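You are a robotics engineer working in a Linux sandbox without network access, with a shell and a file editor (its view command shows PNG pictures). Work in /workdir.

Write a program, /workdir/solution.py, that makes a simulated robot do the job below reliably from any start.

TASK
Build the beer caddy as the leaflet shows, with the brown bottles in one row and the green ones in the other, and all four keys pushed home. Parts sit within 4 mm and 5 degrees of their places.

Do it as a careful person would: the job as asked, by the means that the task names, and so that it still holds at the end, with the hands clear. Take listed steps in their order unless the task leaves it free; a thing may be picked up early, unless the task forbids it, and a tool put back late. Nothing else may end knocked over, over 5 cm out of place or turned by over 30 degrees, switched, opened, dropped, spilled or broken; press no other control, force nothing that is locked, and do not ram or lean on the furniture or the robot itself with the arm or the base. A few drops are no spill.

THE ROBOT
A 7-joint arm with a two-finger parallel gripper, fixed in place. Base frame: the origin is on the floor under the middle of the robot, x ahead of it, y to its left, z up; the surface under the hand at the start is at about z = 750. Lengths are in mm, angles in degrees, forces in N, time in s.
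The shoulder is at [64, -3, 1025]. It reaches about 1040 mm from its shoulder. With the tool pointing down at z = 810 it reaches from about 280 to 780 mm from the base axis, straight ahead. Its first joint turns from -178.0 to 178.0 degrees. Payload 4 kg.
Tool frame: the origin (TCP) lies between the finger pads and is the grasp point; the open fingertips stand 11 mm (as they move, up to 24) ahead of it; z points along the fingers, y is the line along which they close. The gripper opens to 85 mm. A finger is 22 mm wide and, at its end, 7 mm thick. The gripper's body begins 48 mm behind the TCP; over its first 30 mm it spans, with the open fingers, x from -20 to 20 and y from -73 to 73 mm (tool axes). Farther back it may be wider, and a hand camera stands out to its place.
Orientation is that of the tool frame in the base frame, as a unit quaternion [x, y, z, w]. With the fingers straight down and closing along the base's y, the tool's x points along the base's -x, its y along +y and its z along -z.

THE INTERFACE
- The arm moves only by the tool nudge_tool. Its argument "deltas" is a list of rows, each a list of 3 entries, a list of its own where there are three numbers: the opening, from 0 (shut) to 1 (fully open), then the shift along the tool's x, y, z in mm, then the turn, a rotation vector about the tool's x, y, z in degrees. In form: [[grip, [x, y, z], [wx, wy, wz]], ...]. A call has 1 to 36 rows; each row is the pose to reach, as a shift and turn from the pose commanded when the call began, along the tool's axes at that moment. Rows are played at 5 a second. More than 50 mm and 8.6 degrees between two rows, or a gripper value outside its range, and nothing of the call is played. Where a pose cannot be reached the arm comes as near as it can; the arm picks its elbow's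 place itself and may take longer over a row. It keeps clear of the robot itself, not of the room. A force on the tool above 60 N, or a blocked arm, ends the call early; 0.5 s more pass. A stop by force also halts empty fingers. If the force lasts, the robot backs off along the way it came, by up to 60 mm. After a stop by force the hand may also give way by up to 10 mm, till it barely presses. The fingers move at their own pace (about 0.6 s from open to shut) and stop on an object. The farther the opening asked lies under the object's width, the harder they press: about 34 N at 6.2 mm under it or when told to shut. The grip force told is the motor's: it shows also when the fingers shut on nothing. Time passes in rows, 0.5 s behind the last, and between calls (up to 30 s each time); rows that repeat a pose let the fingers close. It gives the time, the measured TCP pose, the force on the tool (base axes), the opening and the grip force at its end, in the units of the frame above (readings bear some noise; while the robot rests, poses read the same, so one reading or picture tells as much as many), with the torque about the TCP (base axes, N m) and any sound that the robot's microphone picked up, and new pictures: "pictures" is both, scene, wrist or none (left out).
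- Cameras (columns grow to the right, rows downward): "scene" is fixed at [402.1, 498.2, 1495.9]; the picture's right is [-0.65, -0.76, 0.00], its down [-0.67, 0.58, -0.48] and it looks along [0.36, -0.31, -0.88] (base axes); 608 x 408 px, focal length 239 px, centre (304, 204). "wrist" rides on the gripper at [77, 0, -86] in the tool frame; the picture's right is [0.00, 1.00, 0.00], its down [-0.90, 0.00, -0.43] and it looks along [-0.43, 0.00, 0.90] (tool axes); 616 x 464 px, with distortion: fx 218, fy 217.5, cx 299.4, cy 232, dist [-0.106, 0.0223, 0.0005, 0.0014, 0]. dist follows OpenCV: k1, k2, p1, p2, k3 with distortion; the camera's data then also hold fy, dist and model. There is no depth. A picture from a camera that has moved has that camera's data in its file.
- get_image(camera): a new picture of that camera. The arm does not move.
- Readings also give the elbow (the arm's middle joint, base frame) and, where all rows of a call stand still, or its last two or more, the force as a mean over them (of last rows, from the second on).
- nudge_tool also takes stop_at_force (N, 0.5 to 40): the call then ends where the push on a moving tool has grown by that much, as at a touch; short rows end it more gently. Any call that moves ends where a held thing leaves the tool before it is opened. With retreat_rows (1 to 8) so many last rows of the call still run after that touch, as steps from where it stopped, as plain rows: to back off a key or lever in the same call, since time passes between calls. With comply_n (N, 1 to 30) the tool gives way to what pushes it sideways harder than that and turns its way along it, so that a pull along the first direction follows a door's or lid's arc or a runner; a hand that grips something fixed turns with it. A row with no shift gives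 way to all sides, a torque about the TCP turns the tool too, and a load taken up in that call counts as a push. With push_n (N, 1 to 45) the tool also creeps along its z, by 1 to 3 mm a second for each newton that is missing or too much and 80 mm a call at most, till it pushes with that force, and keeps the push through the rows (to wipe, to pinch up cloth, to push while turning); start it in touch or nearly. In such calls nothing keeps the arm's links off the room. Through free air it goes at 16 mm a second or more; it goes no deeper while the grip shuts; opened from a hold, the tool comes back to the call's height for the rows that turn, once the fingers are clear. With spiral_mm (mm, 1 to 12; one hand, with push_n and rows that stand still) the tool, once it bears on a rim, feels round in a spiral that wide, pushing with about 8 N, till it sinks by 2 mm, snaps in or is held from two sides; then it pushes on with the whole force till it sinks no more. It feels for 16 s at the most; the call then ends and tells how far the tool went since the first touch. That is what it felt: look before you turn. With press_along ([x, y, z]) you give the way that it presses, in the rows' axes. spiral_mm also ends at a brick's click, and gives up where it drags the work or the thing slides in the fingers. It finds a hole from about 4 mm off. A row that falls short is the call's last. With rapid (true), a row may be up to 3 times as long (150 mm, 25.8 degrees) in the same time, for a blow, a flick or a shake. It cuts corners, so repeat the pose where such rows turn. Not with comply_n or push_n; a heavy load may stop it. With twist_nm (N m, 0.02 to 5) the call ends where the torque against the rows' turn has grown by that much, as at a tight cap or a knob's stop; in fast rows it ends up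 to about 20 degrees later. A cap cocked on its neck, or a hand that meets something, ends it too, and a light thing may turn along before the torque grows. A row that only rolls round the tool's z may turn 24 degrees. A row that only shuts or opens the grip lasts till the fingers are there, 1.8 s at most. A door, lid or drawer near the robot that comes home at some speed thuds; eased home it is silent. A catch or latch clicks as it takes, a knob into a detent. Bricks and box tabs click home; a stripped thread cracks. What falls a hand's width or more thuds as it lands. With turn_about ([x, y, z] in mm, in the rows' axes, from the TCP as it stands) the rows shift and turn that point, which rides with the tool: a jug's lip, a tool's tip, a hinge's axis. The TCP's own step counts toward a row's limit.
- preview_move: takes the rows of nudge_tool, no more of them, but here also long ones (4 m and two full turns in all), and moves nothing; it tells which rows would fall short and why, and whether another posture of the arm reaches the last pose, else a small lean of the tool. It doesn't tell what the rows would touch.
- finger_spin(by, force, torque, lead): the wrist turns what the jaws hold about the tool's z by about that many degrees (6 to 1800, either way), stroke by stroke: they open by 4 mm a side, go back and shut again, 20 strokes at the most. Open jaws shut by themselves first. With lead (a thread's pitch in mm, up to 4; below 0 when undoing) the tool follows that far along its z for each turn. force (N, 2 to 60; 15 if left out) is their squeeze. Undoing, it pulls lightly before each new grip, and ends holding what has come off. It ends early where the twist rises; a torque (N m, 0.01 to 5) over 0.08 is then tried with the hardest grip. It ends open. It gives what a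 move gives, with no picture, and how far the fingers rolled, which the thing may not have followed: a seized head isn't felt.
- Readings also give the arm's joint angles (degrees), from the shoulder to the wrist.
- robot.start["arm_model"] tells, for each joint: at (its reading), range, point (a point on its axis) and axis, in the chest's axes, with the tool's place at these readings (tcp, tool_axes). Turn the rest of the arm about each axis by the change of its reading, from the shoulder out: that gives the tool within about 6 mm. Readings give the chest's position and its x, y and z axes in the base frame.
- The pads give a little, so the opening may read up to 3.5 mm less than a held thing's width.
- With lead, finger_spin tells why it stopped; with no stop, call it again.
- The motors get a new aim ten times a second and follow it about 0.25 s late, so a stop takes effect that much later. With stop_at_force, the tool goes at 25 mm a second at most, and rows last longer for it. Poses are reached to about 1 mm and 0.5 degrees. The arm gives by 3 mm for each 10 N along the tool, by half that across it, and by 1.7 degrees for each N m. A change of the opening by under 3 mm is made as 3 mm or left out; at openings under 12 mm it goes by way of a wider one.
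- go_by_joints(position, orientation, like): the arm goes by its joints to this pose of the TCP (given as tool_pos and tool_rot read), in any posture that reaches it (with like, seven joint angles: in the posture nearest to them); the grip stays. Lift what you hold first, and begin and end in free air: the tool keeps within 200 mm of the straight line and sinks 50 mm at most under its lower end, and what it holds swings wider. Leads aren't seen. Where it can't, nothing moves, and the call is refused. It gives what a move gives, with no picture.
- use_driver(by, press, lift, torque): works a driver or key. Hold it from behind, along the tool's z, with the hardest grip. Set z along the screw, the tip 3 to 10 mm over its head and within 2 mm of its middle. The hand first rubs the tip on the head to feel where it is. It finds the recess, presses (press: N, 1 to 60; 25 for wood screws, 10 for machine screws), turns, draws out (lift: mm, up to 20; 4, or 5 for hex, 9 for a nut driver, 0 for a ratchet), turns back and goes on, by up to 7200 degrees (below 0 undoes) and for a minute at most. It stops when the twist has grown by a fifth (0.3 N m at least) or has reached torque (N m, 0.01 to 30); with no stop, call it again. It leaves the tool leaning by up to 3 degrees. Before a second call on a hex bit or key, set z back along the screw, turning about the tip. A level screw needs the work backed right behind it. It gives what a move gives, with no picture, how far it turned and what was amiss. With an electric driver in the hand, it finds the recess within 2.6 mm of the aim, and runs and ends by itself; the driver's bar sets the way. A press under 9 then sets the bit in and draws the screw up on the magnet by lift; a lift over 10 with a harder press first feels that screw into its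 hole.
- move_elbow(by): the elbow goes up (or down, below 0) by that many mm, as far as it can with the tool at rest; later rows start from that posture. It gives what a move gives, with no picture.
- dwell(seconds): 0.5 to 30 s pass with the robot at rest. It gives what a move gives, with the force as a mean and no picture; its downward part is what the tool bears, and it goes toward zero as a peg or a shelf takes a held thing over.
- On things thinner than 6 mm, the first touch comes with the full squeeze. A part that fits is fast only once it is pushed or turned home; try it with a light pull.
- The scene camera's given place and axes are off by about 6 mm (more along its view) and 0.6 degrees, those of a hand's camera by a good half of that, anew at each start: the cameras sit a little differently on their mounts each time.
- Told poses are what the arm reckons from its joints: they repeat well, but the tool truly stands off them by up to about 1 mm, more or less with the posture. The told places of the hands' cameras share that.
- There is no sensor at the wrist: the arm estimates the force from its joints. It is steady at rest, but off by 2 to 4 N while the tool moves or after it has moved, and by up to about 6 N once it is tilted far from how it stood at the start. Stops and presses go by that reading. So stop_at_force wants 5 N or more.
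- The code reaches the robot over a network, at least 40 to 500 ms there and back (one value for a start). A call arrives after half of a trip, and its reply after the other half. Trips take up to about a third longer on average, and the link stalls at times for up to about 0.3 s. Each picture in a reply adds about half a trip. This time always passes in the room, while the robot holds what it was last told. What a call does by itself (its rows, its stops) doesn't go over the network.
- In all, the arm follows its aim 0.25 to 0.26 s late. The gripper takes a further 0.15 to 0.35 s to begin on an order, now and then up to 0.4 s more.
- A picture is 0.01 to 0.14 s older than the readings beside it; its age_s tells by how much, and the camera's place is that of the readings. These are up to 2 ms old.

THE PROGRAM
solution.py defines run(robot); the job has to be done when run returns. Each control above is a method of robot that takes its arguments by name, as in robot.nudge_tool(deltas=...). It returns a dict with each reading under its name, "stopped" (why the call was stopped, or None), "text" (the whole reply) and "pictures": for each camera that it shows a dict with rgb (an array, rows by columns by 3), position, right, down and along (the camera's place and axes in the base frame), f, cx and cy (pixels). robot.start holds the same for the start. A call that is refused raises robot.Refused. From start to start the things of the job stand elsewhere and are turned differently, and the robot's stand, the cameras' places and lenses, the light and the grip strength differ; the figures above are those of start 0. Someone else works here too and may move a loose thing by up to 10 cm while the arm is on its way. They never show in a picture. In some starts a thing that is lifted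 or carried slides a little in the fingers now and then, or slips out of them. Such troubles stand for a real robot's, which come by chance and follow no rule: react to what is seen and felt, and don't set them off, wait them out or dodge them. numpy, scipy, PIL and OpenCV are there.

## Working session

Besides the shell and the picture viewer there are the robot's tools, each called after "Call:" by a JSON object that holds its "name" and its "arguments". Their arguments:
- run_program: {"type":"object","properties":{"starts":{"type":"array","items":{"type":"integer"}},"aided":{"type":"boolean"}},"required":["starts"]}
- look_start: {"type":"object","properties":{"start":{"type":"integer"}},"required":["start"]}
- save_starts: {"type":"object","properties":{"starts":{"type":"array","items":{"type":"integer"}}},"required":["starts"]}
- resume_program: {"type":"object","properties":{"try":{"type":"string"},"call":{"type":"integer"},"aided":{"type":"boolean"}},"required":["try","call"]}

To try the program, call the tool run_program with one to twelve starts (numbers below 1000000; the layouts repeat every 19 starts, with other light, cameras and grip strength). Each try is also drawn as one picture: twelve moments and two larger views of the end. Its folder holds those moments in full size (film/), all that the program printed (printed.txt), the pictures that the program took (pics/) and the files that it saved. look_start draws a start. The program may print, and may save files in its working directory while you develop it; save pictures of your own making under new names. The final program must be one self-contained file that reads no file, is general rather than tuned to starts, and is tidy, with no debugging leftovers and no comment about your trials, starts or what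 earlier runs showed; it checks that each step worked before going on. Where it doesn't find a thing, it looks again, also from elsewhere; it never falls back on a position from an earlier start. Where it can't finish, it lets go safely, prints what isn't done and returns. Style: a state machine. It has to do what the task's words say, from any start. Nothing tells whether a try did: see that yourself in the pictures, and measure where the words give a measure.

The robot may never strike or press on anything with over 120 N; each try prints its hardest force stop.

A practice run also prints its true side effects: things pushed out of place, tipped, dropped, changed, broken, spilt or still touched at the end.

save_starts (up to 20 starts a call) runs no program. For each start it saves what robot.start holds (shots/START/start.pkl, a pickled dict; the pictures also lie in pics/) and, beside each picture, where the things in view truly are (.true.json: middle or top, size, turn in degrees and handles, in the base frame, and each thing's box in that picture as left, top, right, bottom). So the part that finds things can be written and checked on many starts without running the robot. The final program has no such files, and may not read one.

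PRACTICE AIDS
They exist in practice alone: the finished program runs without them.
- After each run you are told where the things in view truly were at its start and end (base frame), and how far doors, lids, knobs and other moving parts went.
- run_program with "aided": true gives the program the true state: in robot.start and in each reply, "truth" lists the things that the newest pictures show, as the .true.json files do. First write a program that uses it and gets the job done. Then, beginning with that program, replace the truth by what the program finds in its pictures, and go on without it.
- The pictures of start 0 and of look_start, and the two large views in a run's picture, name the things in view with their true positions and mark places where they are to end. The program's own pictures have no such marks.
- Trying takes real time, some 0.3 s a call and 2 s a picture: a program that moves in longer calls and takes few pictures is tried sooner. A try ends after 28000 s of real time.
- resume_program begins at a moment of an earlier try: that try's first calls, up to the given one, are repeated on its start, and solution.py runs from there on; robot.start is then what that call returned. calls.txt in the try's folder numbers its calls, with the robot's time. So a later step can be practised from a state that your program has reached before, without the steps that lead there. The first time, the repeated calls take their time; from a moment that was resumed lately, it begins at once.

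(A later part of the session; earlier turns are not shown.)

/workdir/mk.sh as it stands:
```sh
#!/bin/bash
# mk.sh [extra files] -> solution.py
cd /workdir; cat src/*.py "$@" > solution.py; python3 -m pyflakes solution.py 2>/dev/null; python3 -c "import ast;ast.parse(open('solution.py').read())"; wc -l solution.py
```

```bash
cd /workdir; cat src/c_view.py; cat src/dbg.py 2>/dev/null || cat dbg.py
```

```text
# ---------------------------------------------------------------- pictures

class Camera:
    """What all pictures of a camera share: its place on the hand, the correction of its told pose, its white balance."""

    def __init__(self):
        self.place, self.mount, self.gains = np.eye(4), np.eye(4), np.ones(3, np.float32)


class View:
    """One picture with its place, and with the hand's pose and opening at that time."""

    def __init__(self, picture, camera, tool, opening):
        self.rgb = np.asarray(picture["rgb"])[..., :3].astype(np.float32)
        u, _, vt = np.linalg.svd(np.array([picture["right"], picture["down"], picture["along"]], float).T)
        self.told = shift(*picture["position"])
        self.told[:3, :3] = u @ vt
        self.camera, self.tool, self.opening = camera, tool, int(round(opening))
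        self.focal = np.array([picture["f"], picture.get("fy", picture["f"])], float)
        self.middle = np.array([picture["cx"], picture["cy"]], float)
        self.lens = np.array(picture.get("dist", np.zeros(5)), float)

    @property
    def pose(self):
        return self.told @ self.camera.mount

    @property
    def eye(self):
        return self.pose[:3, 3]

    def pixels(self, points, pose=None):
        local = carry(inv(self.pose if pose is None else pose), points)
        depth = np.maximum(local[..., 2], 1e-3)
        x, y = local[..., 0] / depth, local[..., 1] / depth
        r2 = np.minimum(x * x + y * y, 9.0)
        k1, k2, p1, p2, k3 = self.lens
        radial = 1 + r2 * (k1 + r2 * (k2 + r2 * k3))
        bent = np.stack([x * radial + 2 * p1 * x * y + p2 * (r2 + 2 * x * x),
                         y * radial + p1 * (r2 + 2 * y * y) + 2 * p2 * x * y], -1)
        return np.clip(bent * self.focal + self.middle, -1e4, 1e4)

    def rays(self, pixels):
        matrix = np.array([[self.focal[0], 0, self.middle[0]], [0, self.focal[1], self.middle[1]], [0, 0, 1]])
        ideal = cv2.undistortPointsIter(np.asarray(pixels, float).reshape(-1, 1, 2), matrix, self.lens, None, None,
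                                        (cv2.TERM_CRITERIA_COUNT, 20, 0))[:, 0]
        rays = np.c_[ideal, np.ones(len(ideal))] @ self.pose[:3, :3].T
        return rays / norm(rays)[:, None]

    def on_level(self, pixels, z):
        rays = self.rays(pixels)
        return self.eye + rays * ((z - self.eye[2]) / np.minimum(rays[:, 2], -1e-3))[:, None]

    def frames(self, pixels, border=3):
        height, width = self.rgb.shape[:2]
        return ((pixels >= border) & (pixels <= (width - 1 - border, height - 1 - border))).all(-1)

    def around(self, solids):
        """A mask that is 0 on some convex solids, and 1 elsewhere."""
        mask = np.ones(self.rgb.shape[:2], np.uint8)
        for solid in solids:
            points = np.linspace(solid[:, None], solid, 7).reshape(-1, 3)
            points = points[(points - self.eye) @ self.pose[:3, 2] > 0.2 * norm(points - self.eye)]
            if len(points):
                cv2.fillConvexPoly(mask, cv2.convexHull(np.round(self.pixels(points)).astype(np.int32)), 0)
        return cv2.erode(mask, np.ones((4, 4)), borderValue=0).astype(np.float32)

    def unmasked(self):
        return self.around([carry(self.tool, solid) for solid in fingers(self.opening).solids + WRIST.solids[:2]])

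    def grain(self):
        slope = ndimage.gaussian_filter1d(cv2.blur(self.rgb, (1, 3))[::6], 0.65, axis=1, order=1)
        return max(0.75, np.percentile(norm(slope), 30))

    def ignoring(self, bodies):
        """This view with the bodies masked, as the hand is."""
        view = copy.copy(self)
        view.colours = self.colours
        view.unmasked = self.unmasked * self.around([carry(T, solid) for shape, T in bodies for solid in shape.solids])
        return view

    def colours(self):
        """For each material, how much each pixel looks like it."""
        red, green, blue = np.log(cv2.GaussianBlur(self.rgb, (3, 3), 0.5) * self.camera.gains + 6).transpose(2, 0, 1)
        warm, cool, light = red - green, blue - green, red - np.log(120.0)
        plain = ramp(warm, -0.16, -0.07) * ramp(warm, 0.47, 0.35)
        found = {
            "table": ramp(warm, -0.06, -0.14) * ramp(cool, -0.48, -0.38),
            "paint": ramp(warm, -0.1, -0.25) * ramp(cool, -0.48, -0.38),
            "wood": plain * ramp(light, -0.1, 0.25) * ramp(cool, -0.15, -0.32) * ramp(cool, -1.05, -0.85),
            "bright": plain * ramp(light, -0.05, 0.3) * ramp(cool, -1.05, -0.85),
            "white": ramp(np.abs(warm), 0.16, 0.09) * ramp(cool, -0.26, -0.16) * ramp(light, -0.5, -0.15),
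            "board": ramp(warm, 0.0, 0.07) * ramp(warm, 0.32, 0.22) * ramp(light, 0.3, 0.0) * ramp(cool, -0.42, -0.32),
            "walnut": ramp(warm, 0.14, 0.24) * ramp(warm, 0.55, 0.42) * ramp(light, 0.45, 0.2) * ramp(cool, -0.55, -0.42),
            "orange": ramp(warm + 0.5 * cool, 0.08, 0.22)
            * np.maximum(ramp(light + 0.6 * warm, 0.3, 0.65), ramp(warm, 0.45, 0.65)),
            "gold": ramp(cool, -0.65, -0.9) * ramp(warm, -0.02, 0.08) * ramp(warm, 0.55, 0.43),
            "brown": ramp(warm, 0.0, 0.4) * ramp(light + 0.6 * warm, 0.65, 0.3),
            "green": ramp(warm, -0.12, -0.28) * ramp(cool, -0.3, -0.48)}
        found["amber"] = np.maximum(found["brown"], found["gold"])
        found["pale ale"] = np.maximum(found["green"], 0.4 * found["white"])
        found["shank"] = np.maximum.reduce([found["bright"] * ramp(cool, -0.05, -0.2), 0.25 * found["orange"],
                                            0.8 * ramp(warm + cool, -0.15, -0.28) * plain])
        return {name: np.round(255 * image).astype(np.uint8) for name, image in found.items()}

    def edge_slopes(self, profiles, blur):
        """Along the second axis of rows of colours: the contrast, and the slope of the light. The lens blurs the light
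        itself, so that tells where an edge is. In the shade, contrast counts as much more as the grain allows."""
        contrast, slope = (blur / 0.65 * norm(ndimage.gaussian_filter1d(levels, blur, axis=1, order=1, mode="nearest"))
                           for levels in (profiles, profiles ** 2.2))
        return contrast * np.clip(90 / (profiles.mean(2) + 1), 1, max(1, 1.5 / self.grain)), slope

    def edge_maps(self):
        """How near each spot is to an upright edge of the picture, and to a level one; three times as fine across it."""
        maps = []
        for image in (self.rgb, self.rgb.transpose(1, 0, 2)):
            contrast, slope = self.edge_slopes(cv2.resize(cv2.blur(image, (1, 3)), None, fx=3, fy=1), 1.95)
            peaks = ramp(contrast, 3, 12) * (slope >= cv2.dilate(slope, np.ones((1, 3))))
            maps.append(functools.reduce(np.maximum, (np.roll(peaks, k, 1) * 0.94 ** (k * k) for k in range(-7, 8))))
        return maps

    def on_edge(self, pixels, level):
        upright_map, level_map = self.edge_maps
        return np.where(level, sample(level_map, pixels[..., ::-1] * (3, 1) + (1, 0)),
                        sample(upright_map, pixels * (3, 1) + (1, 0)))

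    def tint(self, colour, pixels):
        return sample(self.colours[colour], pixels) / np.float32(255)

    def past_palm(self, points):
        """Which points in the tool's frame lie on the near side of the palm's edge."""
        eye = carry(inv(self.tool), self.eye)
        ray, edge = points - eye, PALM_EDGE - eye
        return ray[..., 0] * edge[2] > ray[..., 2] * edge[0]

    def sees(self, points, things=()):
        """Which points are in the picture, and neither behind the hand nor behind one of the things."""
        pixels, local = self.pixels(points), carry(inv(self.tool), points)
        in_gap = (np.abs(local[:, 1]) < min(self.opening / 2 + 2, 14)) & (norm(local) < 150) & self.past_palm(local)
        seen = self.frames(pixels) & (in_gap | (sample(self.unmasked, pixels) > 0.9))
        for shape, T in things:
            back = inv(T)
            which = np.flatnonzero(seen)
            eye, local = carry(back, self.eye), carry(back, points[which])
            ray = local - eye
            nearest = np.clip(ray @ (shape.centre - eye) / np.sum(ray * ray, 1), 0, 1)
            near = norm(eye + ray * nearest[:, None] - shape.centre) < shape.radius + 3
            if near.any():
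                seen[which[near][shape.hides(eye, local[near])]] = False
        return seen


def sample(image, pixels):
    """The image at an array of pixels."""
    count = pixels.size // 2
    table = np.zeros((-(-count // 256) * 256 + 256, 2), np.float32)
    table[:count] = pixels.reshape(-1, 2)
    values = cv2.remap(image, table.reshape(-1, 256, 2), None, cv2.INTER_LINEAR, borderMode=cv2.BORDER_REPLICATE)
    return values.reshape(len(table), -1)[:count].reshape(pixels.shape[:-1] + image.shape[2:])


def balance(views):
    """Sets the camera's white balance by the table's green."""
    spots = box(np.arange(280, 900, 15), np.arange(-600, 600, 15), [TABLE])
    seen = np.vstack([sample(view.rgb, view.pixels(spots[view.sees(spots)])) for view in views]) + 6
    tints = np.log(seen / seen[:, 1:2])
    green = (tints[:, 0] < -0.08) & (tints[:, 2] > -0.5) & (tints[:, 2] < 0.15)
    if green.mean() > 0.1:
        views[0].camera.gains = np.exp((-0.24, 0, -0.18) - np.median(tints[green], 0)).astype(np.float32)


def evidence(views, colour, points, doubt=0.05):
    """How much the points look like a material, as a mean over the views that show them."""
    total, weight = 0.0, doubt
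    for view in views:
        pixels, ray = view.pixels(points), view.eye - points
        steep = np.maximum(ray[..., 2] ** 2 / np.sum(ray * ray, -1), 0.3)
        shown = sample(view.unmasked, pixels) * steep
        total, weight = total + shown * view.tint(colour, pixels), weight + shown
    return total / weight


def find_edges(view, points, ways, reach):
    """For model edge points: the nearby picture edge, the direction across it, and its contrast."""
    at = view.pixels(points)
    along = view.pixels(points + 0.5 * ways) - at
    along /= np.maximum(norm(along), 1e-9)[:, None]
    across = along[:, ::-1] * (1, -1)
    steps = np.arange(-reach - 2.0, reach + 2.01, 0.5)
    line = at[:, None] + steps[None, :, None] * across[:, None]
    profile = sum(sample(view.rgb, line + k * along[:, None]) for k in (-1.0, 0.0, 1.0)) / 3
    contrast, slope = view.edge_slopes(profile, 1.3)
    inner = slope[:, 1:-1]
    peaks = (inner >= slope[:, :-2]) & (inner > slope[:, 2:]) & (np.abs(steps[1:-1]) <= reach)
    merit = np.sqrt(contrast[:, 1:-1]) * peaks * np.exp(-(steps[1:-1] / reach) ** 2)
    best = merit.argmax(1) + 1
    rows = np.arange(len(at))
    before, top, after = slope[rows, best - 1], slope[rows, best], slope[rows, best + 1]
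    offset = steps[best] + 0.25 * np.clip((after - before) / np.maximum(2 * top - before - after, 1e-6), -1, 1)
    return at + offset[:, None] * across, across, contrast[rows, best] * (merit.max(1) > 0)


class Fit:
    """The outcome of fitting: values, how many edge points of the leading things the pictures bear out (as a share
    and as a count), that share for the other things (support), and a merit by which fits of the same things compare."""

    def __init__(self, values, borne_out, leading):
        self.values = values
        self.count = int(np.sum(borne_out & leading))
        self.share = self.count / max(leading.sum(), 1)
        self.support = (np.sum(borne_out & ~leading) + 20) / (np.sum(~leading) + 30)
        self.merit = np.sum((borne_out - 0.4) * (1 + leading))


def fit_edges(views, layout, leeway, reaches=(6, 4, 3, 2, 2), others=(), mount=None, start=None, group=1):
    """Finds the values for which the things of layout(values, view) lie best on the pictures' edges.

    leeway is how far each value is expected to be from 0; mount(values) may give the camera's correction. The
    first `group` things are those whose agreement is counted.
    """
    leeway = np.asarray(leeway, float)
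    values = np.zeros(len(leeway)) if start is None else np.array(start, float)
    borne_out = leading = np.zeros(0, bool)
    for reach in reaches:
        if mount:
            views[0].camera.mount = mount(values)
        matches = []
        for view in views:
            things = layout(values, view)
            for index, (shape, T) in enumerate(things):
                points, ways = shape.edges(carry(inv(T), view.eye))
                seen = view.sees(carry(T, points), list(things) + list(others))
                if seen.any():
                    found = find_edges(view, carry(T, points[seen]), ways[seen] @ T[:3, :3].T, reach)
                    matches.append((view, index, points[seen], *found))
        if not matches:
            break

        def misses(trial):
            placed = {view: layout(trial, view) for view in views}
            correction = mount(trial) if mount else None
            return np.concatenate([
                np.sum((view.pixels(carry(placed[view][index][1], points),
                                    None if correction is None else view.told @ correction) - target) * across, 1)
                for view, index, points, target, across, _ in matches])

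        contrast = np.concatenate([m[-1] for m in matches])
        trust = np.clip((contrast - 3.0) / 15.0, 0, 1)
        base = misses(values)
        slopes = np.array([(misses(values + 0.01 * e) - base) / 0.01 for e in np.eye(len(values))]).T
        step = np.zeros(len(values))
        for scale in np.geomspace(reach / 1.5, max(0.4, reach / 5), 5):
            weight = trust / (1 + ((base + slopes @ step) / scale) ** 2) ** 2
            normal = (slopes.T * weight) @ slopes + np.diag(1 / leeway ** 2)
            step = -np.linalg.solve(normal, slopes.T @ (weight * base) + values / leeway ** 2)
        values = values + step
        borne_out = (np.abs(base + slopes @ step) < 0.8) & (contrast > 5.0)
        leading = np.concatenate([np.full(len(m[2]), m[1] < group) for m in matches])
    if mount:
        views[0].camera.mount = mount(values)
    return Fit(values, borne_out, leading)


# ================= dev only
import pickle as _pk, time as _time, os as _os, traceback as _tb, io as _io
np.set_printoptions(precision=1, suppress=True, linewidth=200)
RESUME = None
STOP = None
_G = globals()
_LOG = []
def _registry():
    reg = {}
    for n, v in list(_G.items()):
        if isinstance(v, (Shape, Kind)) or (isinstance(v, type) and v.__module__ == Job.__module__): reg[n] = v
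        if isinstance(v, Kind):
            for i, g in enumerate(v.grasps): reg['%s#%d' % (n, i)] = g
    return reg
_REG = _registry(); _IDS = {id(v): n for n, v in _REG.items()}
class _P(_pk.Pickler):
    def persistent_id(self, o):
        if isinstance(o, _Robot): return 'robot'
        if isinstance(o, View): return 'none'
        return _IDS.get(id(o))
class _U(_pk.Unpickler):
    def persistent_load(self, n): return _R[0] if n == 'robot' else None if n == 'none' else _REG[n]
_R = [None]; _J = [None]; _SEEN = set()
class _Robot:
    def __init__(s, r, n=0): s.r, s.n, s.start, s.Refused, s.truth, s.t = r, n, r.start, r.Refused, None, 0
    def __getattr__(s, name):
        f = getattr(s.r, name)
        def call(**k):
            out = f(**k); s.n += 1; s.t = out.get('time', s.t)
            if 'truth' in out and name == 'get_image': s.truth = out['truth']
            if name == 'move_elbow': _F.write('   #%d rows elbow %.0f p %s q %s\n' % (s.n, k['by'], np.array(out['tool_pos']), np.round(out['joint angles']).astype(int)))
            if name == 'nudge_tool':
                extra = {a: b for a, b in out.items() if not a.startswith('joints allow') and a not in ('stops so far', 'mean force', 'stopped', 'text', 'time', 'tool_pos', 'tool_rot', 'ft_force', 'ft_torque', 'gripper_width', 'finger_force', 'joint angles', 'elbow', 'chest position', 'chest axes', 'pictures', 'truth')}
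                _F.write('   #%d rows %d sf %s p %s F %s w %.1f q %s\n' % (s.n, len(k['deltas']), k.get('stop_at_force'), np.array(out['tool_pos']), np.array(out['ft_force']), out['gripper_width'], np.round(out['joint angles']).astype(int)))
                if out['stopped'] or extra: _say('   #%d STOP' % s.n, (out['stopped'] or '')[:60], {a: b for a, b in extra.items() if a not in (out['stopped'] or '')} or '', np.array(out['ft_force']))
            return out
        return call
_F = open('detail.txt', 'w', buffering=1)
def _say(*a):
    _F.write(' '.join(map(str, a)) + '\n')
def _truth(kind, pose):
    tr = _R[0].truth
    if not tr: return ''
    tr = tr['things'] if isinstance(tr, dict) else tr
    c = carry(pose, kind.shape.centre); word = {'brown bottle': 'amber', 'green bottle': 'bottle'}.get(kind.name, kind.name)
    m = [t for t in tr if word in t['name'] and 'centre' in t]
    if not m: return 'T?'
    t = min(m, key=lambda t: norm(t['centre'] - c))
    if kind in BOTTLES and norm(t['centre'] - c) > 45: return 'T?'
    return 'T-est %s yaw %s tilt %s/%.1f' % ((t['centre'] - c) @ pose[:3, :3], '-' if kind in BOTTLES else '%.1f' % wrap(t['yaw'] - yaw_of(pose), 90), t['tilt'], tilt_of(pose))
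_view0 = Arm.view
def _view(self):
    v = _view0(self); v.n = _R[0].n; job = _J[0]; tr = _R[0].truth
    if tr and job and job.world.site is not None:
        mine = [carry(v.tool @ job.held if job.held is not None and t is job.transfer.thing else t.pose, t.shape.centre) for t in job.world.things]
        for t in (tr['things'] if isinstance(tr, dict) else tr):
            if 'centre' in t and any(k in t['name'] for k in ('caddy', 'divider', 'key', 'ale bottle')) and norm(np.array(mine) - t['centre']).min() > 4 and (t['name'], tuple(t['centre'])) not in _SEEN:
                _SEEN.add((t['name'], tuple(t['centre']))); _say('   UNEXPECTED', t['name'], t['centre'], 'yaw', t['yaw'], 'tilt', t['tilt'], 'off %.0f' % norm(np.array(mine) - t['centre']).min())
    return v
Arm.view = _view
def _rec(name, views, things):
    _LOG.append(dict(name=name, views=[(v.n, v.tool, v.opening) for v in views], told=[v.told[:3,3] for v in views], mount=views[0].camera.mount, gains=views[0].camera.gains, things=[(_IDS[id(s)], T) for s, T in things]))
    return '[%d] %s pic %s' % (len(_LOG) - 1, name, views[-1].n)
def _wrap(name, report):
    f = _G[name]
    def g(*a, **k):
        t = _time.process_time(); r = f(*a, **k)
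        try: _say('  ', report(r, *a, **k), '(%.1fs)' % (_time.process_time() - t))
        except Exception: _say(_tb.format_exc())
        return r
    _G[name] = g
_wrap('refit', lambda f, views, w, th: '%s %s d %s sh %.2f n %d %s' % (_rec('refit', views, [(th.shape, f.pose)] + w.bodies([th])), th.kind.name, f.values, f.share, f.count, _truth(th.kind, f.pose)))
_wrap('fit_hold', lambda f, v, w, th, held, *a: '%s xzp %s cad %s sh %.2f n %d sup %.2f %s | %s' % (_rec('hold', [v], [(th.shape, v.tool @ f.held)] + [(t.shape, f.caddy @ swayed(t.seat, f.sway)) for t in w.built() if t is not th]), f.values[[0, 2, 4]], f.values[6:11], f.share, f.count, f.support, _truth(th.kind, v.tool @ f.held), _truth(floor_kind, f.caddy).split(' yaw')[0]))
_follow0 = Sighting.follow
def _follow(s, v):
    t = _time.process_time(); r = _follow0(s, v); job = _J[0]; kind = job.transfer.thing.kind; P = v.tool @ r[0] @ job.held
    out = _rec('slide', [v], [(kind.shape, P)]); _LOG[-1].update(held=job.held, width=job.transfer.grasp.width)
    _say('  ', '%s %s y %.1f sh %.2f n %d %s (%.1fs)' % (out, 'SLID %s' % s.values[::2] if r[1] else 'still', s.values[1], r[2], len(s.points), _truth(kind, P), _time.process_time() - t)); return r
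Sighting.follow = _follow
_wrap('find_panel', lambda r, ch, w, th: '%s %s' % (_rec('panel', ch.views, [(th.shape, th.pose if r is None else r)] + w.bodies([th])), None if r is None else (carry(r, th.shape.centre), _truth(th.kind, r))))
_S0 = Sighting.__init__
def _S1(self, v, kind, held, width, others):
    _S0(self, v, kind, held, width, others); _rec('sight', [v], [(kind.shape, v.tool @ held)] + others)
Sighting.__init__ = _S1
def _seat(f, w, th):
    seat = swayed(th.seat, w.sway if th.kind is handle_kind else f.sway); pv = shift(*carry(seat, th.shape.centre)); return f.caddy @ pv @ screw(f.values[:6]) @ inv(pv) @ seat
_wrap('fit_seat', lambda f, views, w, th, *a: '%s d %s cad %s sh %.2f n %d err %.2f %s' % (_rec('seat', views, [(th.shape, _seat(f, w, th))] + [(t.shape, f.caddy @ swayed(t.seat, f.sway)) for t in w.built() if t is not th]), f.values[:6], f.values[6:11], f.share, f.count, f.error, _truth(th.kind, _seat(f, w, th))))
_wrap('fit_key', lambda r, views, w, head: '%s score %.2f at %s z %s %s' % (_rec('key', views, [(KEY, r[1])]), r[0], carry(r[1], KEY.centre), np.round(r[1][2, :3] * 100), _truth(key_kind, r[1])))
_wrap('calibrate', lambda r, views, *a: 'mount %s %s' % (np.round(unscrew(views[0].camera.mount), 2).tolist(), None if r is None else (r[:2, 3], round(yaw_of(r), 2), _truth(floor_kind, r))))
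_wrap('choose_site', lambda r, *a: 'site %s' % (None if r is None else (r[:2, 3], round(yaw_of(r))),))
_wrap('plan_transfer', lambda r, *a: 'plan %s' % (None if r is None else '%s: %s at %s tilt %d g%d -> %s' % (r.step.title, r.thing.kind.name, r.thing.middle, tilt_of(r.thing.pose), r.thing.kind.grasps.index(r.grasp), r.step.way[-1][:3, 3])))
_wrap('take_stock', lambda r, ch, w: '%s %s' % (_rec('stock', ch.views, w.bodies()), ['%s %d,%d t%d' % (t.kind.name[:5], *t.middle[:2], tilt_of(t.pose)) for t in w.loose()]))
_touch0 = Job.touch
def _touch(self, *a, **k):
    r = _touch0(self, *a, **k); _say('   touch beyond %.1f' % r); return r
Job.touch = _touch
def _save(job, name):
    _os.makedirs('st', exist_ok=True)
    reply = job.arm.reply; job.arm.reply = None
    with open('st/%d_%s.pkl' % (_R[0].n, name), 'wb') as f: _P(f).dump((job, name, _R[0].n))
    job.arm.reply = reply
def _state(name):
    f = getattr(Job, name)
    def g(self, *a):
        _J[0] = self
        _say('%s  call %d t %.0f real %.0f job %d' % (name.upper(), _R[0].n, _R[0].t, _time.time() - _T0, self.done))
        if name in ('plan', 'carry', 'align', 'insert', 'recover', 'pick', 'finish', 'check'): _save(self, name)
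        if STOP is not None and name == 'plan' and self.done >= STOP: return None
        try: return f(self, *a)
        except Trouble as e: _say('TROUBLE', e); raise
    g.__name__ = name; setattr(Job, name, g)
for _n in 'rise survey calibrate plan inspect pick carry approach align insert release verify straighten press recover check finish let_go'.split():
    if hasattr(Job, _n): _state(_n)
def run(robot):
    global _T0
    _T0 = _time.time(); _R[0] = _Robot(robot)
    try:
        if RESUME:
            job, name, _R[0].n = _U(_io.BytesIO(__import__('base64').b64decode(RESUME))).load(); job.arm.read(robot.start)
            fresh = Job.__new__(Job); a0 = Arm.__init__; Arm.__init__ = lambda s, r: None; fresh.__init__(None); Arm.__init__ = a0
            for k, v in fresh.__dict__.items(): job.__dict__.setdefault(k, v)
            if name == 'plan' and job.done < 16: job.jobs = fresh.jobs
            for k, v in World().__dict__.items(): job.world.__dict__.setdefault(k, v)
            job.run(getattr(job, name))
        else:
            job = Job(_R[0]); job.run(job.rise)
        print('END job', job.done, 'calls', _R[0].n, 't %.0f real %.0f' % (_R[0].t, _time.time() - _T0))
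    except Exception:
        print(_tb.format_exc()[-900:])
    finally:
        _pk.dump(_LOG, open('log.pkl', 'wb'))
```

```bash
cd /workdir; cat t.sh d.sh rs.sh mkd.sh; ./t.sh 026 14 | cut -c1-220
```

```text
#!/bin/bash
# t.sh RUN : only the troubles of each start of a run
cd /workdir; for d in $(ls -d runs/$1_* | sort -V); do s=${d##*start}; echo "== $1.$s $(tail -1 $d/printed.txt | cut -c1-200)"; ./d.sh $1.$s 2>/dev/null | awk '/PLAN@/{match($0,/PLAN@[0-9]+\(j[0-9]+\)/); j=substr($0,RSTART,RLENGTH); p=$0; sub(/.*plan /,"",p); shown=0} /TROUBLE|UNEXPECTED|STOP|Traceback/{if(!shown){print j, substr(p,1,75); shown=1}; print "     " substr($0,1,150)}' | head -${2:-25} ; done
#!/bin/bash
# d.sh RUN [fromcall] [tocall] [v]: compact view of detail.txt
python3 - "$@" <<'P'
import sys,glob,re
f=glob.glob('/workdir/runs/%s/detail.txt'%(sys.argv[1].replace('.','_start') if '.' in sys.argv[1] else sys.argv[1]+'_*'))[0]; a=[x for x in sys.argv[2:] if x.isdigit()]
lo=int(a[0]) if a else 0; hi=int(a[1]) if len(a)>1 else 10**9; v='v' in sys.argv; n=0; pend=''
for l in open(f):
    m=re.match(r'\s+#(\d+)|[A-Z_]+  call (\d+)',l)
    if m: n=int(m.group(1) or m.group(2))
    if not lo<=n<=hi: continue
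    l=re.sub(r' +',' ',l.rstrip()).replace('[ ','[').replace(' ]',']'); l=re.sub(r' \(\d\.\ds\)','',l)
    if l.startswith(' #') and 'STOP' not in l:
        if not v: continue
        if 'q' not in sys.argv: l=l.split(' q [')[0]
    m=re.match(r'([A-Z_]+) call (\d+) t (\d+) real (\d+) job (\d+)',l)
    if m: pend+=('%s@%s(j%s) '%(m.group(1),m.group(2),m.group(5)) if m.group(1)=='PLAN' else '%s@%s '%(m.group(1).lower(),m.group(2))); continue
    print((pend+l)[:260]); pend=''
print(pend)
P
#!/bin/bash
# rs.sh RUN[.start] CALL_STATE STOP : build for resume
cd /workdir; r=${1/./_start}; [[ $1 == *.* ]] || r="$1_*"; ./mkd.sh ${3:-None} $(ls runs/$r/st/$2*.pkl | head -1)
#!/bin/bash
# mkd.sh [STOP job] [resume pickle] -> dev solution.py
cd /workdir; ./mk.sh dbg.py
[ -n "$1" ] && echo "STOP = $1" >> solution.py
[ -n "$2" ] && echo "RESUME = '$(base64 -w0 $2)'" >> solution.py
true
== 026.19 END job 15 calls 1178 t 2901 real 4417
PLAN@44(j0) end: end at [532.7 -293.4 892.] tilt 0 g0 -> [102. 0. 0.]
      UNEXPECTED caddy end [465.0, 136.0, 1107.0] yaw -103.0 tilt 3 off 5
      UNEXPECTED caddy floor [520.0, 90.0, 763.0] yaw 81.0 tilt 0 off 11
PLAN@125(j2) set down the key: key at [447.8 330.3 780.] tilt 0 g100 -> [380. -475. 750.
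      UNEXPECTED wedge key [382.0, -477.0, 820.0] yaw 38.0 tilt 1 off 4
     approach@145 align@146  UNEXPECTED wedge key [382.0, -478.0, 793.0] yaw 38.0 tilt 1 off 4
PLAN@213(j3) floor key: key at [380.4 -474.5 772.] tilt 0 g8 -> [-115.4 0. 4.]
     inspect@213  UNEXPECTED wedge key [383.0, -478.0, 772.0] yaw -142.0 tilt 0 off 4
PLAN@243(j4) side: side at [536.5 -249.5 798.] tilt 0 g0 -> [0. 67.5 35.]
     carry@252  UNEXPECTED caddy side [432.0, 111.0, 1064.0] yaw -101.0 tilt 3 off 21
      UNEXPECTED caddy side [432.0, 112.0, 919.0] yaw -101.0 tilt 3 off 21
     approach@257 align@258  UNEXPECTED caddy end [501.0, -15.0, 884.0] yaw -101.0 tilt 3 off 8
      UNEXPECTED caddy side [452.0, 103.0, 900.0] yaw -101.0 tilt 3 off 15
      UNEXPECTED caddy end [539.0, 189.0, 884.0] yaw -101.0 tilt 2 off 4
== 026.20 END job 19 calls 740 t 1775 real 3246
PLAN@46(j0) end: end at [483.7 -369.8 892.] tilt 0 g0 -> [102. 0. 0.]
      UNEXPECTED caddy floor [420.0, 5.0, 763.0] yaw -90.0 tilt 0 off 8
PLAN@315(j8) short divider: short divider at [389.8 -200.8 788.] tilt 0 g0 -> [-34. 0. 3
     carry@324  UNEXPECTED short divider [418.0, -51.0, 1057.0] yaw -86.0 tilt 2 off 18
      UNEXPECTED short divider [424.0, -1.0, 982.0] yaw -89.0 tilt 11 off 16
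      UNEXPECTED short divider [424.0, 0.0, 983.0] yaw -90.0 tilt 10 off 14
      UNEXPECTED short divider [428.0, -1.0, 985.0] yaw -90.0 tilt 15 off 15
     approach@332 align@333  UNEXPECTED short divider [429.0, -20.0, 894.0] yaw -90.0 tilt 16 off 15
     insert@334  UNEXPECTED short divider [428.0, -19.0, 889.0] yaw -89.0 tilt 16 off 15
      UNEXPECTED short divider [429.0, -20.0, 890.0] yaw -89.0 tilt 16 off 16
      UNEXPECTED short divider [429.0, -20.0, 889.0] yaw -90.0 tilt 17 off 16
      UNEXPECTED short divider [429.0, -19.0, 890.0] yaw -89.0 tilt 17 off 16
     TROUBLE the part does not go in
     recover@351 carry@352  UNEXPECTED short divider [428.0, 0.0, 984.0] yaw -89.0 tilt 16 off 16
== 026.21 END job 19 calls 705 t 1734 real 3121
== 026.22 END job 17 calls 995 t 2912 real 4514
PLAN@241(j5) side: side at [570.9 -316.6 798.] tilt 0 g0 -> [0. -67.5 35.]
      UNEXPECTED caddy side [632.0, 7.0, 935.0] yaw 80.0 tilt 3 off 5
PLAN@531(j16) handle into the other end: handle at [526.8 -77.6 996.4] tilt 0 g5 -> [0. 0
     insert@541  #544 STOP stopped in row 16: the force on the tool changed by as much [-1.3 0.6 2.2]
PLAN@552(j17) handle key: key at [480. -499.8 757.] tilt 90 g24 -> [-115.4 0. 232.]
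      UNEXPECTED wedge key [521.0, -111.0, 1063.0] yaw -100.0 tilt 12 off 6
     approach@571 align@572  UNEXPECTED wedge key [524.0, -92.0, 1039.0] yaw -100.0 tilt 12 off 5
      UNEXPECTED wedge key [524.0, -94.0, 1039.0] yaw -100.0 tilt 12 off 6
      UNEXPECTED caddy handle [544.0, 20.0, 996.0] yaw 80.0 tilt 0 off 13
      UNEXPECTED wedge key [521.0, -105.0, 1036.0] yaw -100.0 tilt 12 off 5
     TROUBLE the key has slid too far in the fingers
     recover@577 carry@578  UNEXPECTED wedge key [521.0, -110.0, 1062.0] yaw -100.0 tilt 12 off 6
      UNEXPECTED wedge key [477.0, -497.0, 811.0] yaw -46.0 tilt 78 off 7
PLAN@612(j17) handle key: key at [479.2 -499. 757.] tilt 90 g24 -> [-115.4 0. 232.]
== 026.23 END job 19 calls 577 t 1349 real 2692
== 026.26 END job 19 calls 669 t 1576 real 2974
== 026.28 END job 19 calls 596 t 1513 real 2849
PLAN@468(j15) handle into one end: handle at [478.8 313.9 778.] tilt 0 g2 -> [-102. 0. 23
     insert@484 release@488 verify@490  UNEXPECTED caddy handle [447.0, -66.0, 996.0] yaw -89.0 tilt 0 off 4
== 026.29 END job 19 calls 788 t 1890 real 3340
PLAN@70(j0) end: end at [418.7 -477.3 892.] tilt 0 g0 -> [102. 0. 0.]
      UNEXPECTED caddy end [518.0, 60.0, 939.0] yaw -90.0 tilt 1 off 7
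     approach@83 align@84  UNEXPECTED caddy end [518.0, 54.0, 888.0] yaw -90.0 tilt 1 off 8
PLAN@143(j2) floor key: key at [429. 98.2 780.] tilt 0 g8 -> [115.4 0. 4.]
     TROUBLE the key has slid too far in the fingers
PLAN@202(j2) floor key: key at [427.9 97.5 780.] tilt 0 g8 -> [115.4 0. 4.]
     inspect@202  UNEXPECTED wedge key [507.0, 129.0, 780.0] yaw 129.0 tilt 0 off 6
PLAN@609(j17) handle key: key at [628.3 132.7 772.] tilt 0 g0 -> [-115.4 0. 232.]
     inspect@609  UNEXPECTED caddy handle [521.0, -95.0, 996.0] yaw 91.0 tilt 0 off 5
      #628 STOP stopped in row 6: the held thing left the tool; the commande [0.4 2.4 -1.]
     TROUBLE the hand touched something
     recover@628 rise@630 survey@630  UNEXPECTED wedge key [620.0, 157.0, 761.0] yaw -161.0 tilt 90 off 29
PLAN@647(j17) handle key: key at [507. 130.2 780.] tilt 0 g0 -> [-115.4 0. 232.]
      UNEXPECTED wedge key [282.0, 473.0, 824.0] yaw -30.0 tilt 5 off 7
== 026.30 END job 18 calls 950 t 2311 real 3961
PLAN@116(j1) end: end at [501.7 -519.8 892.] tilt 0 g4 -> [-102. 0. 0.]
     carry@124  UNEXPECTED caddy end [422.0, 67.0, 1171.0] yaw -90.0 tilt 1 off 4
PLAN@457(j12) green bottle: green bottle at [344.4 340.9 853.5] tilt 0 g0 -> [65.6 -33. 2
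     insert@471  #477 STOP stopped in row 13: the force on the tool changed by as much [0.3 -0.2 -2.9]
     TROUBLE the part is stuck
PLAN@622(j18) handle key: key at [280.4 253. 757.] tilt 90 g21 -> [-115.4 0. 232.]
      UNEXPECTED wedge key [421.0, 49.0, 1057.0] yaw -90.0 tilt 13 off 5
     approach@641 align@642  UNEXPECTED wedge key [421.0, 30.0, 1032.0] yaw -91.0 tilt 13 off 6
      UNEXPECTED wedge key [421.0, 30.0, 1035.0] yaw -90.0 tilt 13 off 4
     insert@645  UNEXPECTED wedge key [421.0, 28.0, 1033.0] yaw -90.0 tilt 13 off 5
      UNEXPECTED wedge key [420.0, 28.0, 1033.0] yaw -90.0 tilt 13 off 5
      UNEXPECTED wedge key [420.0, 30.0, 1033.0] yaw -90.0 tilt 13 off 5
     TROUBLE the part does not go in
     recover@662 carry@663  UNEXPECTED wedge key [421.0, 50.0, 1061.0] yaw -90.0 tilt 13 off 5
== 026.31 END job 2 calls 458 t 1229 real 2403
PLAN@31(j0) slide the floor: floor at [574.3 -35.5 763.] tilt 0 g21 -> [520. -48.9 750.
     approach@39 align@41  UNEXPECTED caddy floor [519.0, -52.0, 763.0] yaw -89.0 tilt 0 off 6
PLAN@80(j1) end: end at [514.3 -486.5 892.] tilt 0 g4 -> [-102. 0. 0.]
     carry@88  UNEXPECTED caddy end [523.0, 108.0, 1162.0] yaw -90.0 tilt 0 off 24
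      UNEXPECTED caddy end [523.0, 108.0, 940.0] yaw -90.0 tilt 0 off 7
      UNEXPECTED caddy floor [521.0, -60.0, 763.0] yaw -90.0 tilt 0 off 10
      UNEXPECTED caddy end [521.0, -162.0, 884.0] yaw -90.0 tilt 0 off 10
     approach@132 align@133  UNEXPECTED caddy end [522.0, 91.0, 892.0] yaw -90.0 tilt 0 off 4
PLAN@185(j2) floor key: key at [380.4 549.9 772.] tilt 0 g8 -> [115.4 0. 4.]
      UNEXPECTED wedge key [382.0, 551.0, 772.0] yaw -35.0 tilt 0 off 10
     TROUBLE the key is not where it was
PLAN@215(j2) set down the key: key at [603.2 179.7 780.] tilt 0 g7 -> [380. 550. 750.]
     inspect@215  UNEXPECTED wedge key [747.0, 141.0, 772.0] yaw 140.0 tilt 0 off 149
     approach@236  #237 STOP stopped in row 5: the force on the tool changed by as much a [-0.7 -1. 0.7]
== 026.33 END job 4 calls 362 t 783 real 1708
PLAN@45(j0) end: end at [562.9 -377.9 892.] tilt 0 g16 -> [102. 0. 0.]
     carry@53  UNEXPECTED caddy end [485.0, 135.0, 1175.0] yaw -72.0 tilt 2 off 7
      UNEXPECTED caddy end [520.0, 164.0, 952.0] yaw -90.0 tilt 0 off 6
     approach@58 align@59  UNEXPECTED caddy end [520.0, 156.0, 902.0] yaw -90.0 tilt 0 off 6
      UNEXPECTED caddy floor [519.0, -4.0, 763.0] yaw 91.0 tilt 0 off 9
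PLAN@199(j4) side: side at [555.9 -290.2 798.] tilt 0 g0 -> [0. 67.5 35.]
     insert@214  #220 STOP stopped in row 5: the force on the tool changed by as much a [0.2 -0.6 -2.6]
     TROUBLE the part is stuck
     recover@220 carry@221  UNEXPECTED caddy floor [491.0, -28.0, 829.0] yaw 93.0 tilt 16 off 75
      UNEXPECTED caddy end [499.0, -102.0, 975.0] yaw -88.0 tilt 12 off 94
      UNEXPECTED caddy end [489.0, 110.0, 915.0] yaw -87.0 tilt 19 off 42
      UNEXPECTED caddy side [426.0, -12.0, 932.0] yaw 92.0 tilt 8 off 10
      UNEXPECTED wedge key [496.0, -136.0, 874.0] yaw -88.0 tilt 12 off 40
      UNEXPECTED wedge key [486.0, 88.0, 809.0] yaw -87.0 tilt 19 off 49
== 026.35 END job 13 calls 706 t 1946 real 3386
PLAN@30(j0) set down the key: key at [535.1 156.3 780.] tilt 0 g4 -> [430. 550. 750.]
      UNEXPECTED wedge key [632.0, 100.0, 821.0] yaw -171.0 tilt 1 off 5
     approach@48 align@49  UNEXPECTED wedge key [632.0, 100.0, 794.0] yaw -171.0 tilt 1 off 5
PLAN@478(j13) green bottle: green bottle at [616.5 379.9 853.5] tilt 0 g0 -> [-65.6 -33. 
     TROUBLE the green bottle is not where it was
PLAN@498(j13) green bottle: green bottle at [616.3 380.2 853.5] tilt 0 g0 -> [-65.6 -33. 
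     TROUBLE the green bottle is not where it was
PLAN@518(j13) green bottle: green bottle at [615.4 379.9 853.5] tilt 0 g0 -> [-65.6 -33. 
     TROUBLE the green bottle is not where it was
PLAN@539(j13) green bottle: green bottle at [616.5 380.1 853.5] tilt 0 g0 -> [-65.6 -33. 
     TROUBLE the green bottle is not where it was
PLAN@559(j13) green bottle: green bottle at [616.4 380.3 853.5] tilt 0 g0 -> [-65.6 -33. 
     TROUBLE the green bottle is not where it was
PLAN@579(j13) green bottle: green bottle at [616.3 380.2 853.5] tilt 0 g0 -> [-65.6 -33. 
```

```bash
cd /workdir; cat t33.py t34.py t44.py; cat src/a_geom.py
```

```text
exec(open('holds.py').read())
W={}
def cases():
    seen=set()
    for run in sorted(glob.glob('/workdir/runs/02[0-9]_*')+glob.glob('/workdir/runs/03*_*')):
        if not os.path.exists(run+'/log.pkl'): continue
        L=pickle.load(open(run+'/log.pkl','rb')); txt=open(run+'/detail.txt').read(); k=int(run.split('start')[-1])%19
        for i,r in enumerate(L):
            if r['name']!='key' or len(r['views'])>4 or 'told' not in r: continue
            m=re.search(r'\[%d\] key pic \d+ score (\S+) .*?T-est \[(.*?)\] yaw (\S+) tilt (\d+)/(\S+)'%i,txt)
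            if not m: continue
            T=r['things'][0][1]; c=carry(T,KEY.centre)+T[:3,:3]@np.array(m.group(2).split(),float)
            yield '%s.%s[%d]'%(run.split('/')[-1][:3],run.split('start')[-1],i),k,r,run,T,c,float(m.group(4)),float(m.group(1)),float(m.group(3))
def world(k):
    if k not in W: W[k]=load_world(k)
    return W[k]
if __name__=='__main__':
  n=0
  for name,k,r,run,T,c,tilt,score,yaw in cases():
    n+=1
    if tilt not in (0,90) or norm(c-carry(T,KEY.centre))>1.6 or abs(yaw)>3 or score<0.7: print(name,k,'score',score,'off',(c-carry(T,KEY.centre)).round(1),'yaw',yaw,'tilt',tilt,round(tilt_of(T)))
  print(n)
exec(open('t33.py').read().split("if __name__")[0])
sel=sys.argv[1:]; errs=[]
for name,k,r,run,T,c,tilt,score,yaw in cases():
    if sel and not any(s in name for s in sel): continue
    vs=[logview(r,j,run) for j in range(len(r['views']))]; w=world(k); w.things=[t for t in w.things if t.kind is handle_kind]
    t=time.time(); s,P=fit_key(vs,w,carry(T,KEY_HEAD)+(1.5,-1.5,1)); e=norm(carry(P,KEY.centre)-c); errs.append((e,s,time.time()-t))
    if sel or e>1.7 or abs(tilt_of(P)-tilt)>3 or s<0.85: print(name,k,'old %.2f new %.2f'%(score,s),'err %.1f'%e,'tilt',tilt,round(tilt_of(P)),P[2,:3].round(2),'%.1fs'%(time.time()-t))
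print(np.median(errs,0),np.mean(errs,0))
import glob,re
for f in sorted(glob.glob('runs/*/detail.txt')):
    L=open(f).read().split('\n'); plan=''; state=''; n=0; p0=None
    for i,l in enumerate(L):
        if l.startswith('   plan '): plan=l[8:75]
        m=re.match(r'([A-Z_]+)  call (\d+) t (\d+)',l)
        if m:
            state=m.group(1)
            if state=='CARRY': t0=i
        m=re.match(r'   #(\d+) rows (\d+) sf \S+ p \[(.*?)\].* w (\S+)',l)
        if m: last=m
        if 'STOP' in l and ('left' in l or 'slip' in l or 'lost' in l):
            un=[x.strip()[11:90] for x in L[i:i+60] if 'UNEXPECTED' in x][:2]
            print(f.split('/')[1],state,plan,'| at',last.group(3),'|',un)
import copy
import functools
import itertools

import cv2
import numpy as np
from scipy import ndimage
from scipy.sparse import csgraph
from scipy.spatial import ConvexHull
from scipy.spatial.transform import Rotation

TABLE = 750.0
BOARD = 8.0
UP = np.array([0.0, 0.0, 1.0])


# ---------------------------------------------------------------- poses (4 x 4, mm, degrees)

def shift(x=0.0, y=0.0, z=0.0):
    T = np.eye(4)
    T[:3, 3] = x, y, z
    return T


def turn(x=0.0, y=0.0, z=0.0):
    T = np.eye(4)
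    T[:3, :3] = cv2.Rodrigues(np.radians([x, y, z]))[0]
    return T


def inv(T):
    out = np.eye(4)
    out[:3, :3] = T[:3, :3].T
    out[:3, 3] = -T[:3, :3].T @ T[:3, 3]
    return out


def carry(T, points):
    return np.asarray(points, float) @ T[:3, :3].T + T[:3, 3]


def screw(v):
    return shift(*v[:3]) @ turn(*v[3:])


def unscrew(T):
    return np.r_[T[:3, 3], Rotation.from_matrix(T[:3, :3]).as_rotvec(degrees=True)]


def flat(x, y, z, yaw):
    return shift(x, y, z) @ turn(z=yaw)


def yaw_of(T):
    return np.degrees(np.arctan2(T[1, 0], T[0, 0]))


def levelled(T):
    """The pose, standing on the table."""
    return flat(T[0, 3], T[1, 3], TABLE, yaw_of(T))


def tilt_of(T):
    return np.degrees(np.arccos(np.clip(T[2, 2], -1, 1)))


def bearing(v):
    return np.degrees(np.arctan2(v[1], v[0]))


def wrap(angle, period=360.0):
    return (angle + period / 2) % period - period / 2


def norm(v):
    return np.linalg.norm(v, axis=-1)


def ramp(x, zero, one):
    return np.clip((x - zero) / (one - zero), 0, 1)


def raised(T, dz):
    return shift(z=dz) @ T


def hand_pose(point, heading, pitch=0.0):
    """Fingers down, the camera behind them as seen along the heading; pitch swings them forward."""
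    return shift(*point) @ turn(z=heading) @ turn(y=180.0 - pitch)


# ---------------------------------------------------------------- shapes

def box(xs, ys, zs):
    return np.array(list(itertools.product(xs, ys, zs)), float)


def plate(outline, thickness):
    """A convex outline in x and z, with its thickness along y."""
    return np.array([(x, y, z) for x, z in outline for y in (-thickness / 2, thickness / 2)], float)


def mirrored(solids, axis):
    flip = np.ones(3)
    flip[axis] = -1
    return list(solids) + [s * flip for s in solids]


def circle(radius, z, count=12):
    angles = np.linspace(0, 2 * np.pi, count, endpoint=False)
    return np.c_[radius * np.cos(angles), radius * np.sin(angles), np.full(count, float(z))]


def hull_of(corners):
    """Face planes and edges of a convex solid."""
    equations = ConvexHull(corners).equations
    planes = equations[np.unique(np.round(equations, 4) + 0.0, axis=0, return_index=True)[1]]
    touching = np.abs(corners @ planes[:, :3].T + planes[:, 3]) < 1e-3
    edges = [(corners[i], corners[j]) for i, j in itertools.combinations(range(len(corners)), 2)
             if np.sum(touching[i] & touching[j]) >= 2 and norm(corners[i] - corners[j]) > 1e-3]
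    return planes, edges


def skin(solid, spacing):
    """Points all over a convex solid's surface."""
    planes, edges = hull_of(solid)
    points = [np.linspace(a, b, int(norm(b - a) / spacing) + 2) for a, b in edges]
    for plane in planes:
        face = solid[np.abs(solid @ plane[:3] + plane[3]) < 1e-3]
        middle = face.mean(0)
        axes = np.linalg.svd(face - middle)[2][:2]
        steps = np.arange(-12, 13) * 2.0 * spacing
        grid = middle + box(steps, steps, [0])[:, :2] @ axes
        points.append(grid[(grid @ planes[:, :3].T + planes[:, 3]).max(1) < 1e-3])
    return np.unique(np.round(np.vstack(points), 1), axis=0)


class Shape:
    """A union of convex solids."""

    def __init__(self, solids, spacing=3.0):
        self.solids, self.spacing = solids, spacing
        self.hulls = [hull_of(s) for s in solids]
        most = max(len(p) for p, _ in self.hulls)
        self.planes = np.array([p[np.arange(most) % len(p)] for p, _ in self.hulls])
        self.bounds = np.array([(s.min(0), s.max(0)) for s in solids])
        self.corners = np.vstack(solids)
        self.low, self.high = self.corners.min(0), self.corners.max(0)
        self.centre = (self.low + self.high) / 2
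        self.radius = norm(self.high - self.low) / 2

    def surface(self):
        return np.vstack([skin(s, 3 * self.spacing) for s in self.solids])

    def creases(self):
        """Points along the edges that show, and the edges' directions there."""
        points, ways = [], []
        for a, b in (edge for _, edges in self.hulls for edge in edges):
            length = norm(b - a)
            if length < 3.5:
                continue
            count = int((length - 2.5) / self.spacing) + 1
            way = (b - a) / length
            on_edge = (a + b) / 2 + (np.arange(count) - (count - 1) / 2)[:, None] * self.spacing * way
            u = np.cross(way, [0.3, 0.5, 0.81])
            u /= norm(u)
            ring = circle(0.2, 0, 24) @ np.array([u, np.cross(way, u), way])
            inside = self.heights((on_edge[:, None] + ring).reshape(-1, 3)).max(2).min(1) < 1e-6
            filled = inside.reshape(count, -1).mean(1)
            real = (np.abs(filled - 0.5) > 0.09) & (filled < 0.95)
            points.append(on_edge[real])
            ways.append(np.tile(way, (real.sum(), 1)))
        return np.vstack(points), np.vstack(ways)

    def edges(self, eye):
        return self.creases

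    def heights(self, points):
        flat_planes = self.planes.reshape(-1, 4)
        return (points @ flat_planes[:, :3].T + flat_planes[:, 3]).reshape(len(points), *self.planes.shape[:2])

    def distance(self, points):
        """Distance from the shape, on the safe side; below 0 inside."""
        beyond = np.maximum(self.bounds[:, 0] - points[:, None], points[:, None] - self.bounds[:, 1])
        by_bounds, by_faces = norm(np.maximum(beyond, 0)), self.heights(points).max(2)
        return np.where(by_faces > 0, np.maximum(by_bounds, by_faces), by_faces).min(1)

    def hides(self, eye, points, grow=-0.05):
        """Whether the shape lies between the eye and each point."""
        at_eye = self.heights(eye[None]) - grow
        slope = self.heights(points) - grow - at_eye
        slope[np.abs(slope) < 1e-9] = 1e-9
        crossing = -at_eye / slope
        enter = np.where(slope < 0, crossing, 0.0).max(2)
        leave = np.where(slope > 0, crossing, 1.0).min(2)
        return (np.maximum(enter, 0.0) < np.minimum(leave, 1.0)).any(1)


class Round(Shape):
    """A stack of cut cones (r0, z0, r1, z1) round the z axis, with some rims (r, z) that show as edges."""

    def __init__(self, cones, rims):
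        super().__init__([np.vstack([circle(r0, z0), circle(r1, z1)]) for r0, z0, r1, z1 in cones], 4.0)
        self.cones, self.rims = np.array(cones, float), np.vstack([circle(r, z, 36) for r, z in rims])

    def edges(self, eye):
        points, ways = [self.rims], [np.cross(UP, self.rims) / norm(self.rims[:, :2])[:, None]]
        for r0, z0, r1, z1 in self.cones:
            slope = (r1 - r0) / (z1 - z0)
            facing = (r0 + slope * (eye[2] - z0)) / max(norm(eye[:2]), 1e-6)
            if abs(facing) < 0.98 and z1 - z0 > 8:
                heights = np.arange(z0 + 3, z1 - 2, self.spacing)[:, None]
                for angle in np.arctan2(eye[1], eye[0]) + np.arccos(facing) * np.array([1, -1]):
                    out = np.array([np.cos(angle), np.sin(angle), 0])
                    points.append((r0 + slope * (heights - z0)) * out + heights * UP)
                    ways.append(np.tile((UP + slope * out) / np.hypot(1, slope), (len(heights), 1)))
        return np.vstack(points), np.vstack(ways)

    def distance(self, points):
        r, z = norm(points[:, :2])[:, None], points[:, 2:]
        r0, z0, r1, z1 = self.cones.T
        slope = (r1 - r0) / (z1 - z0)
        return np.maximum((r - r0 - slope * (z - z0)) / np.hypot(1, slope), np.maximum(z0 - z, z - z1)).min(1)
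```

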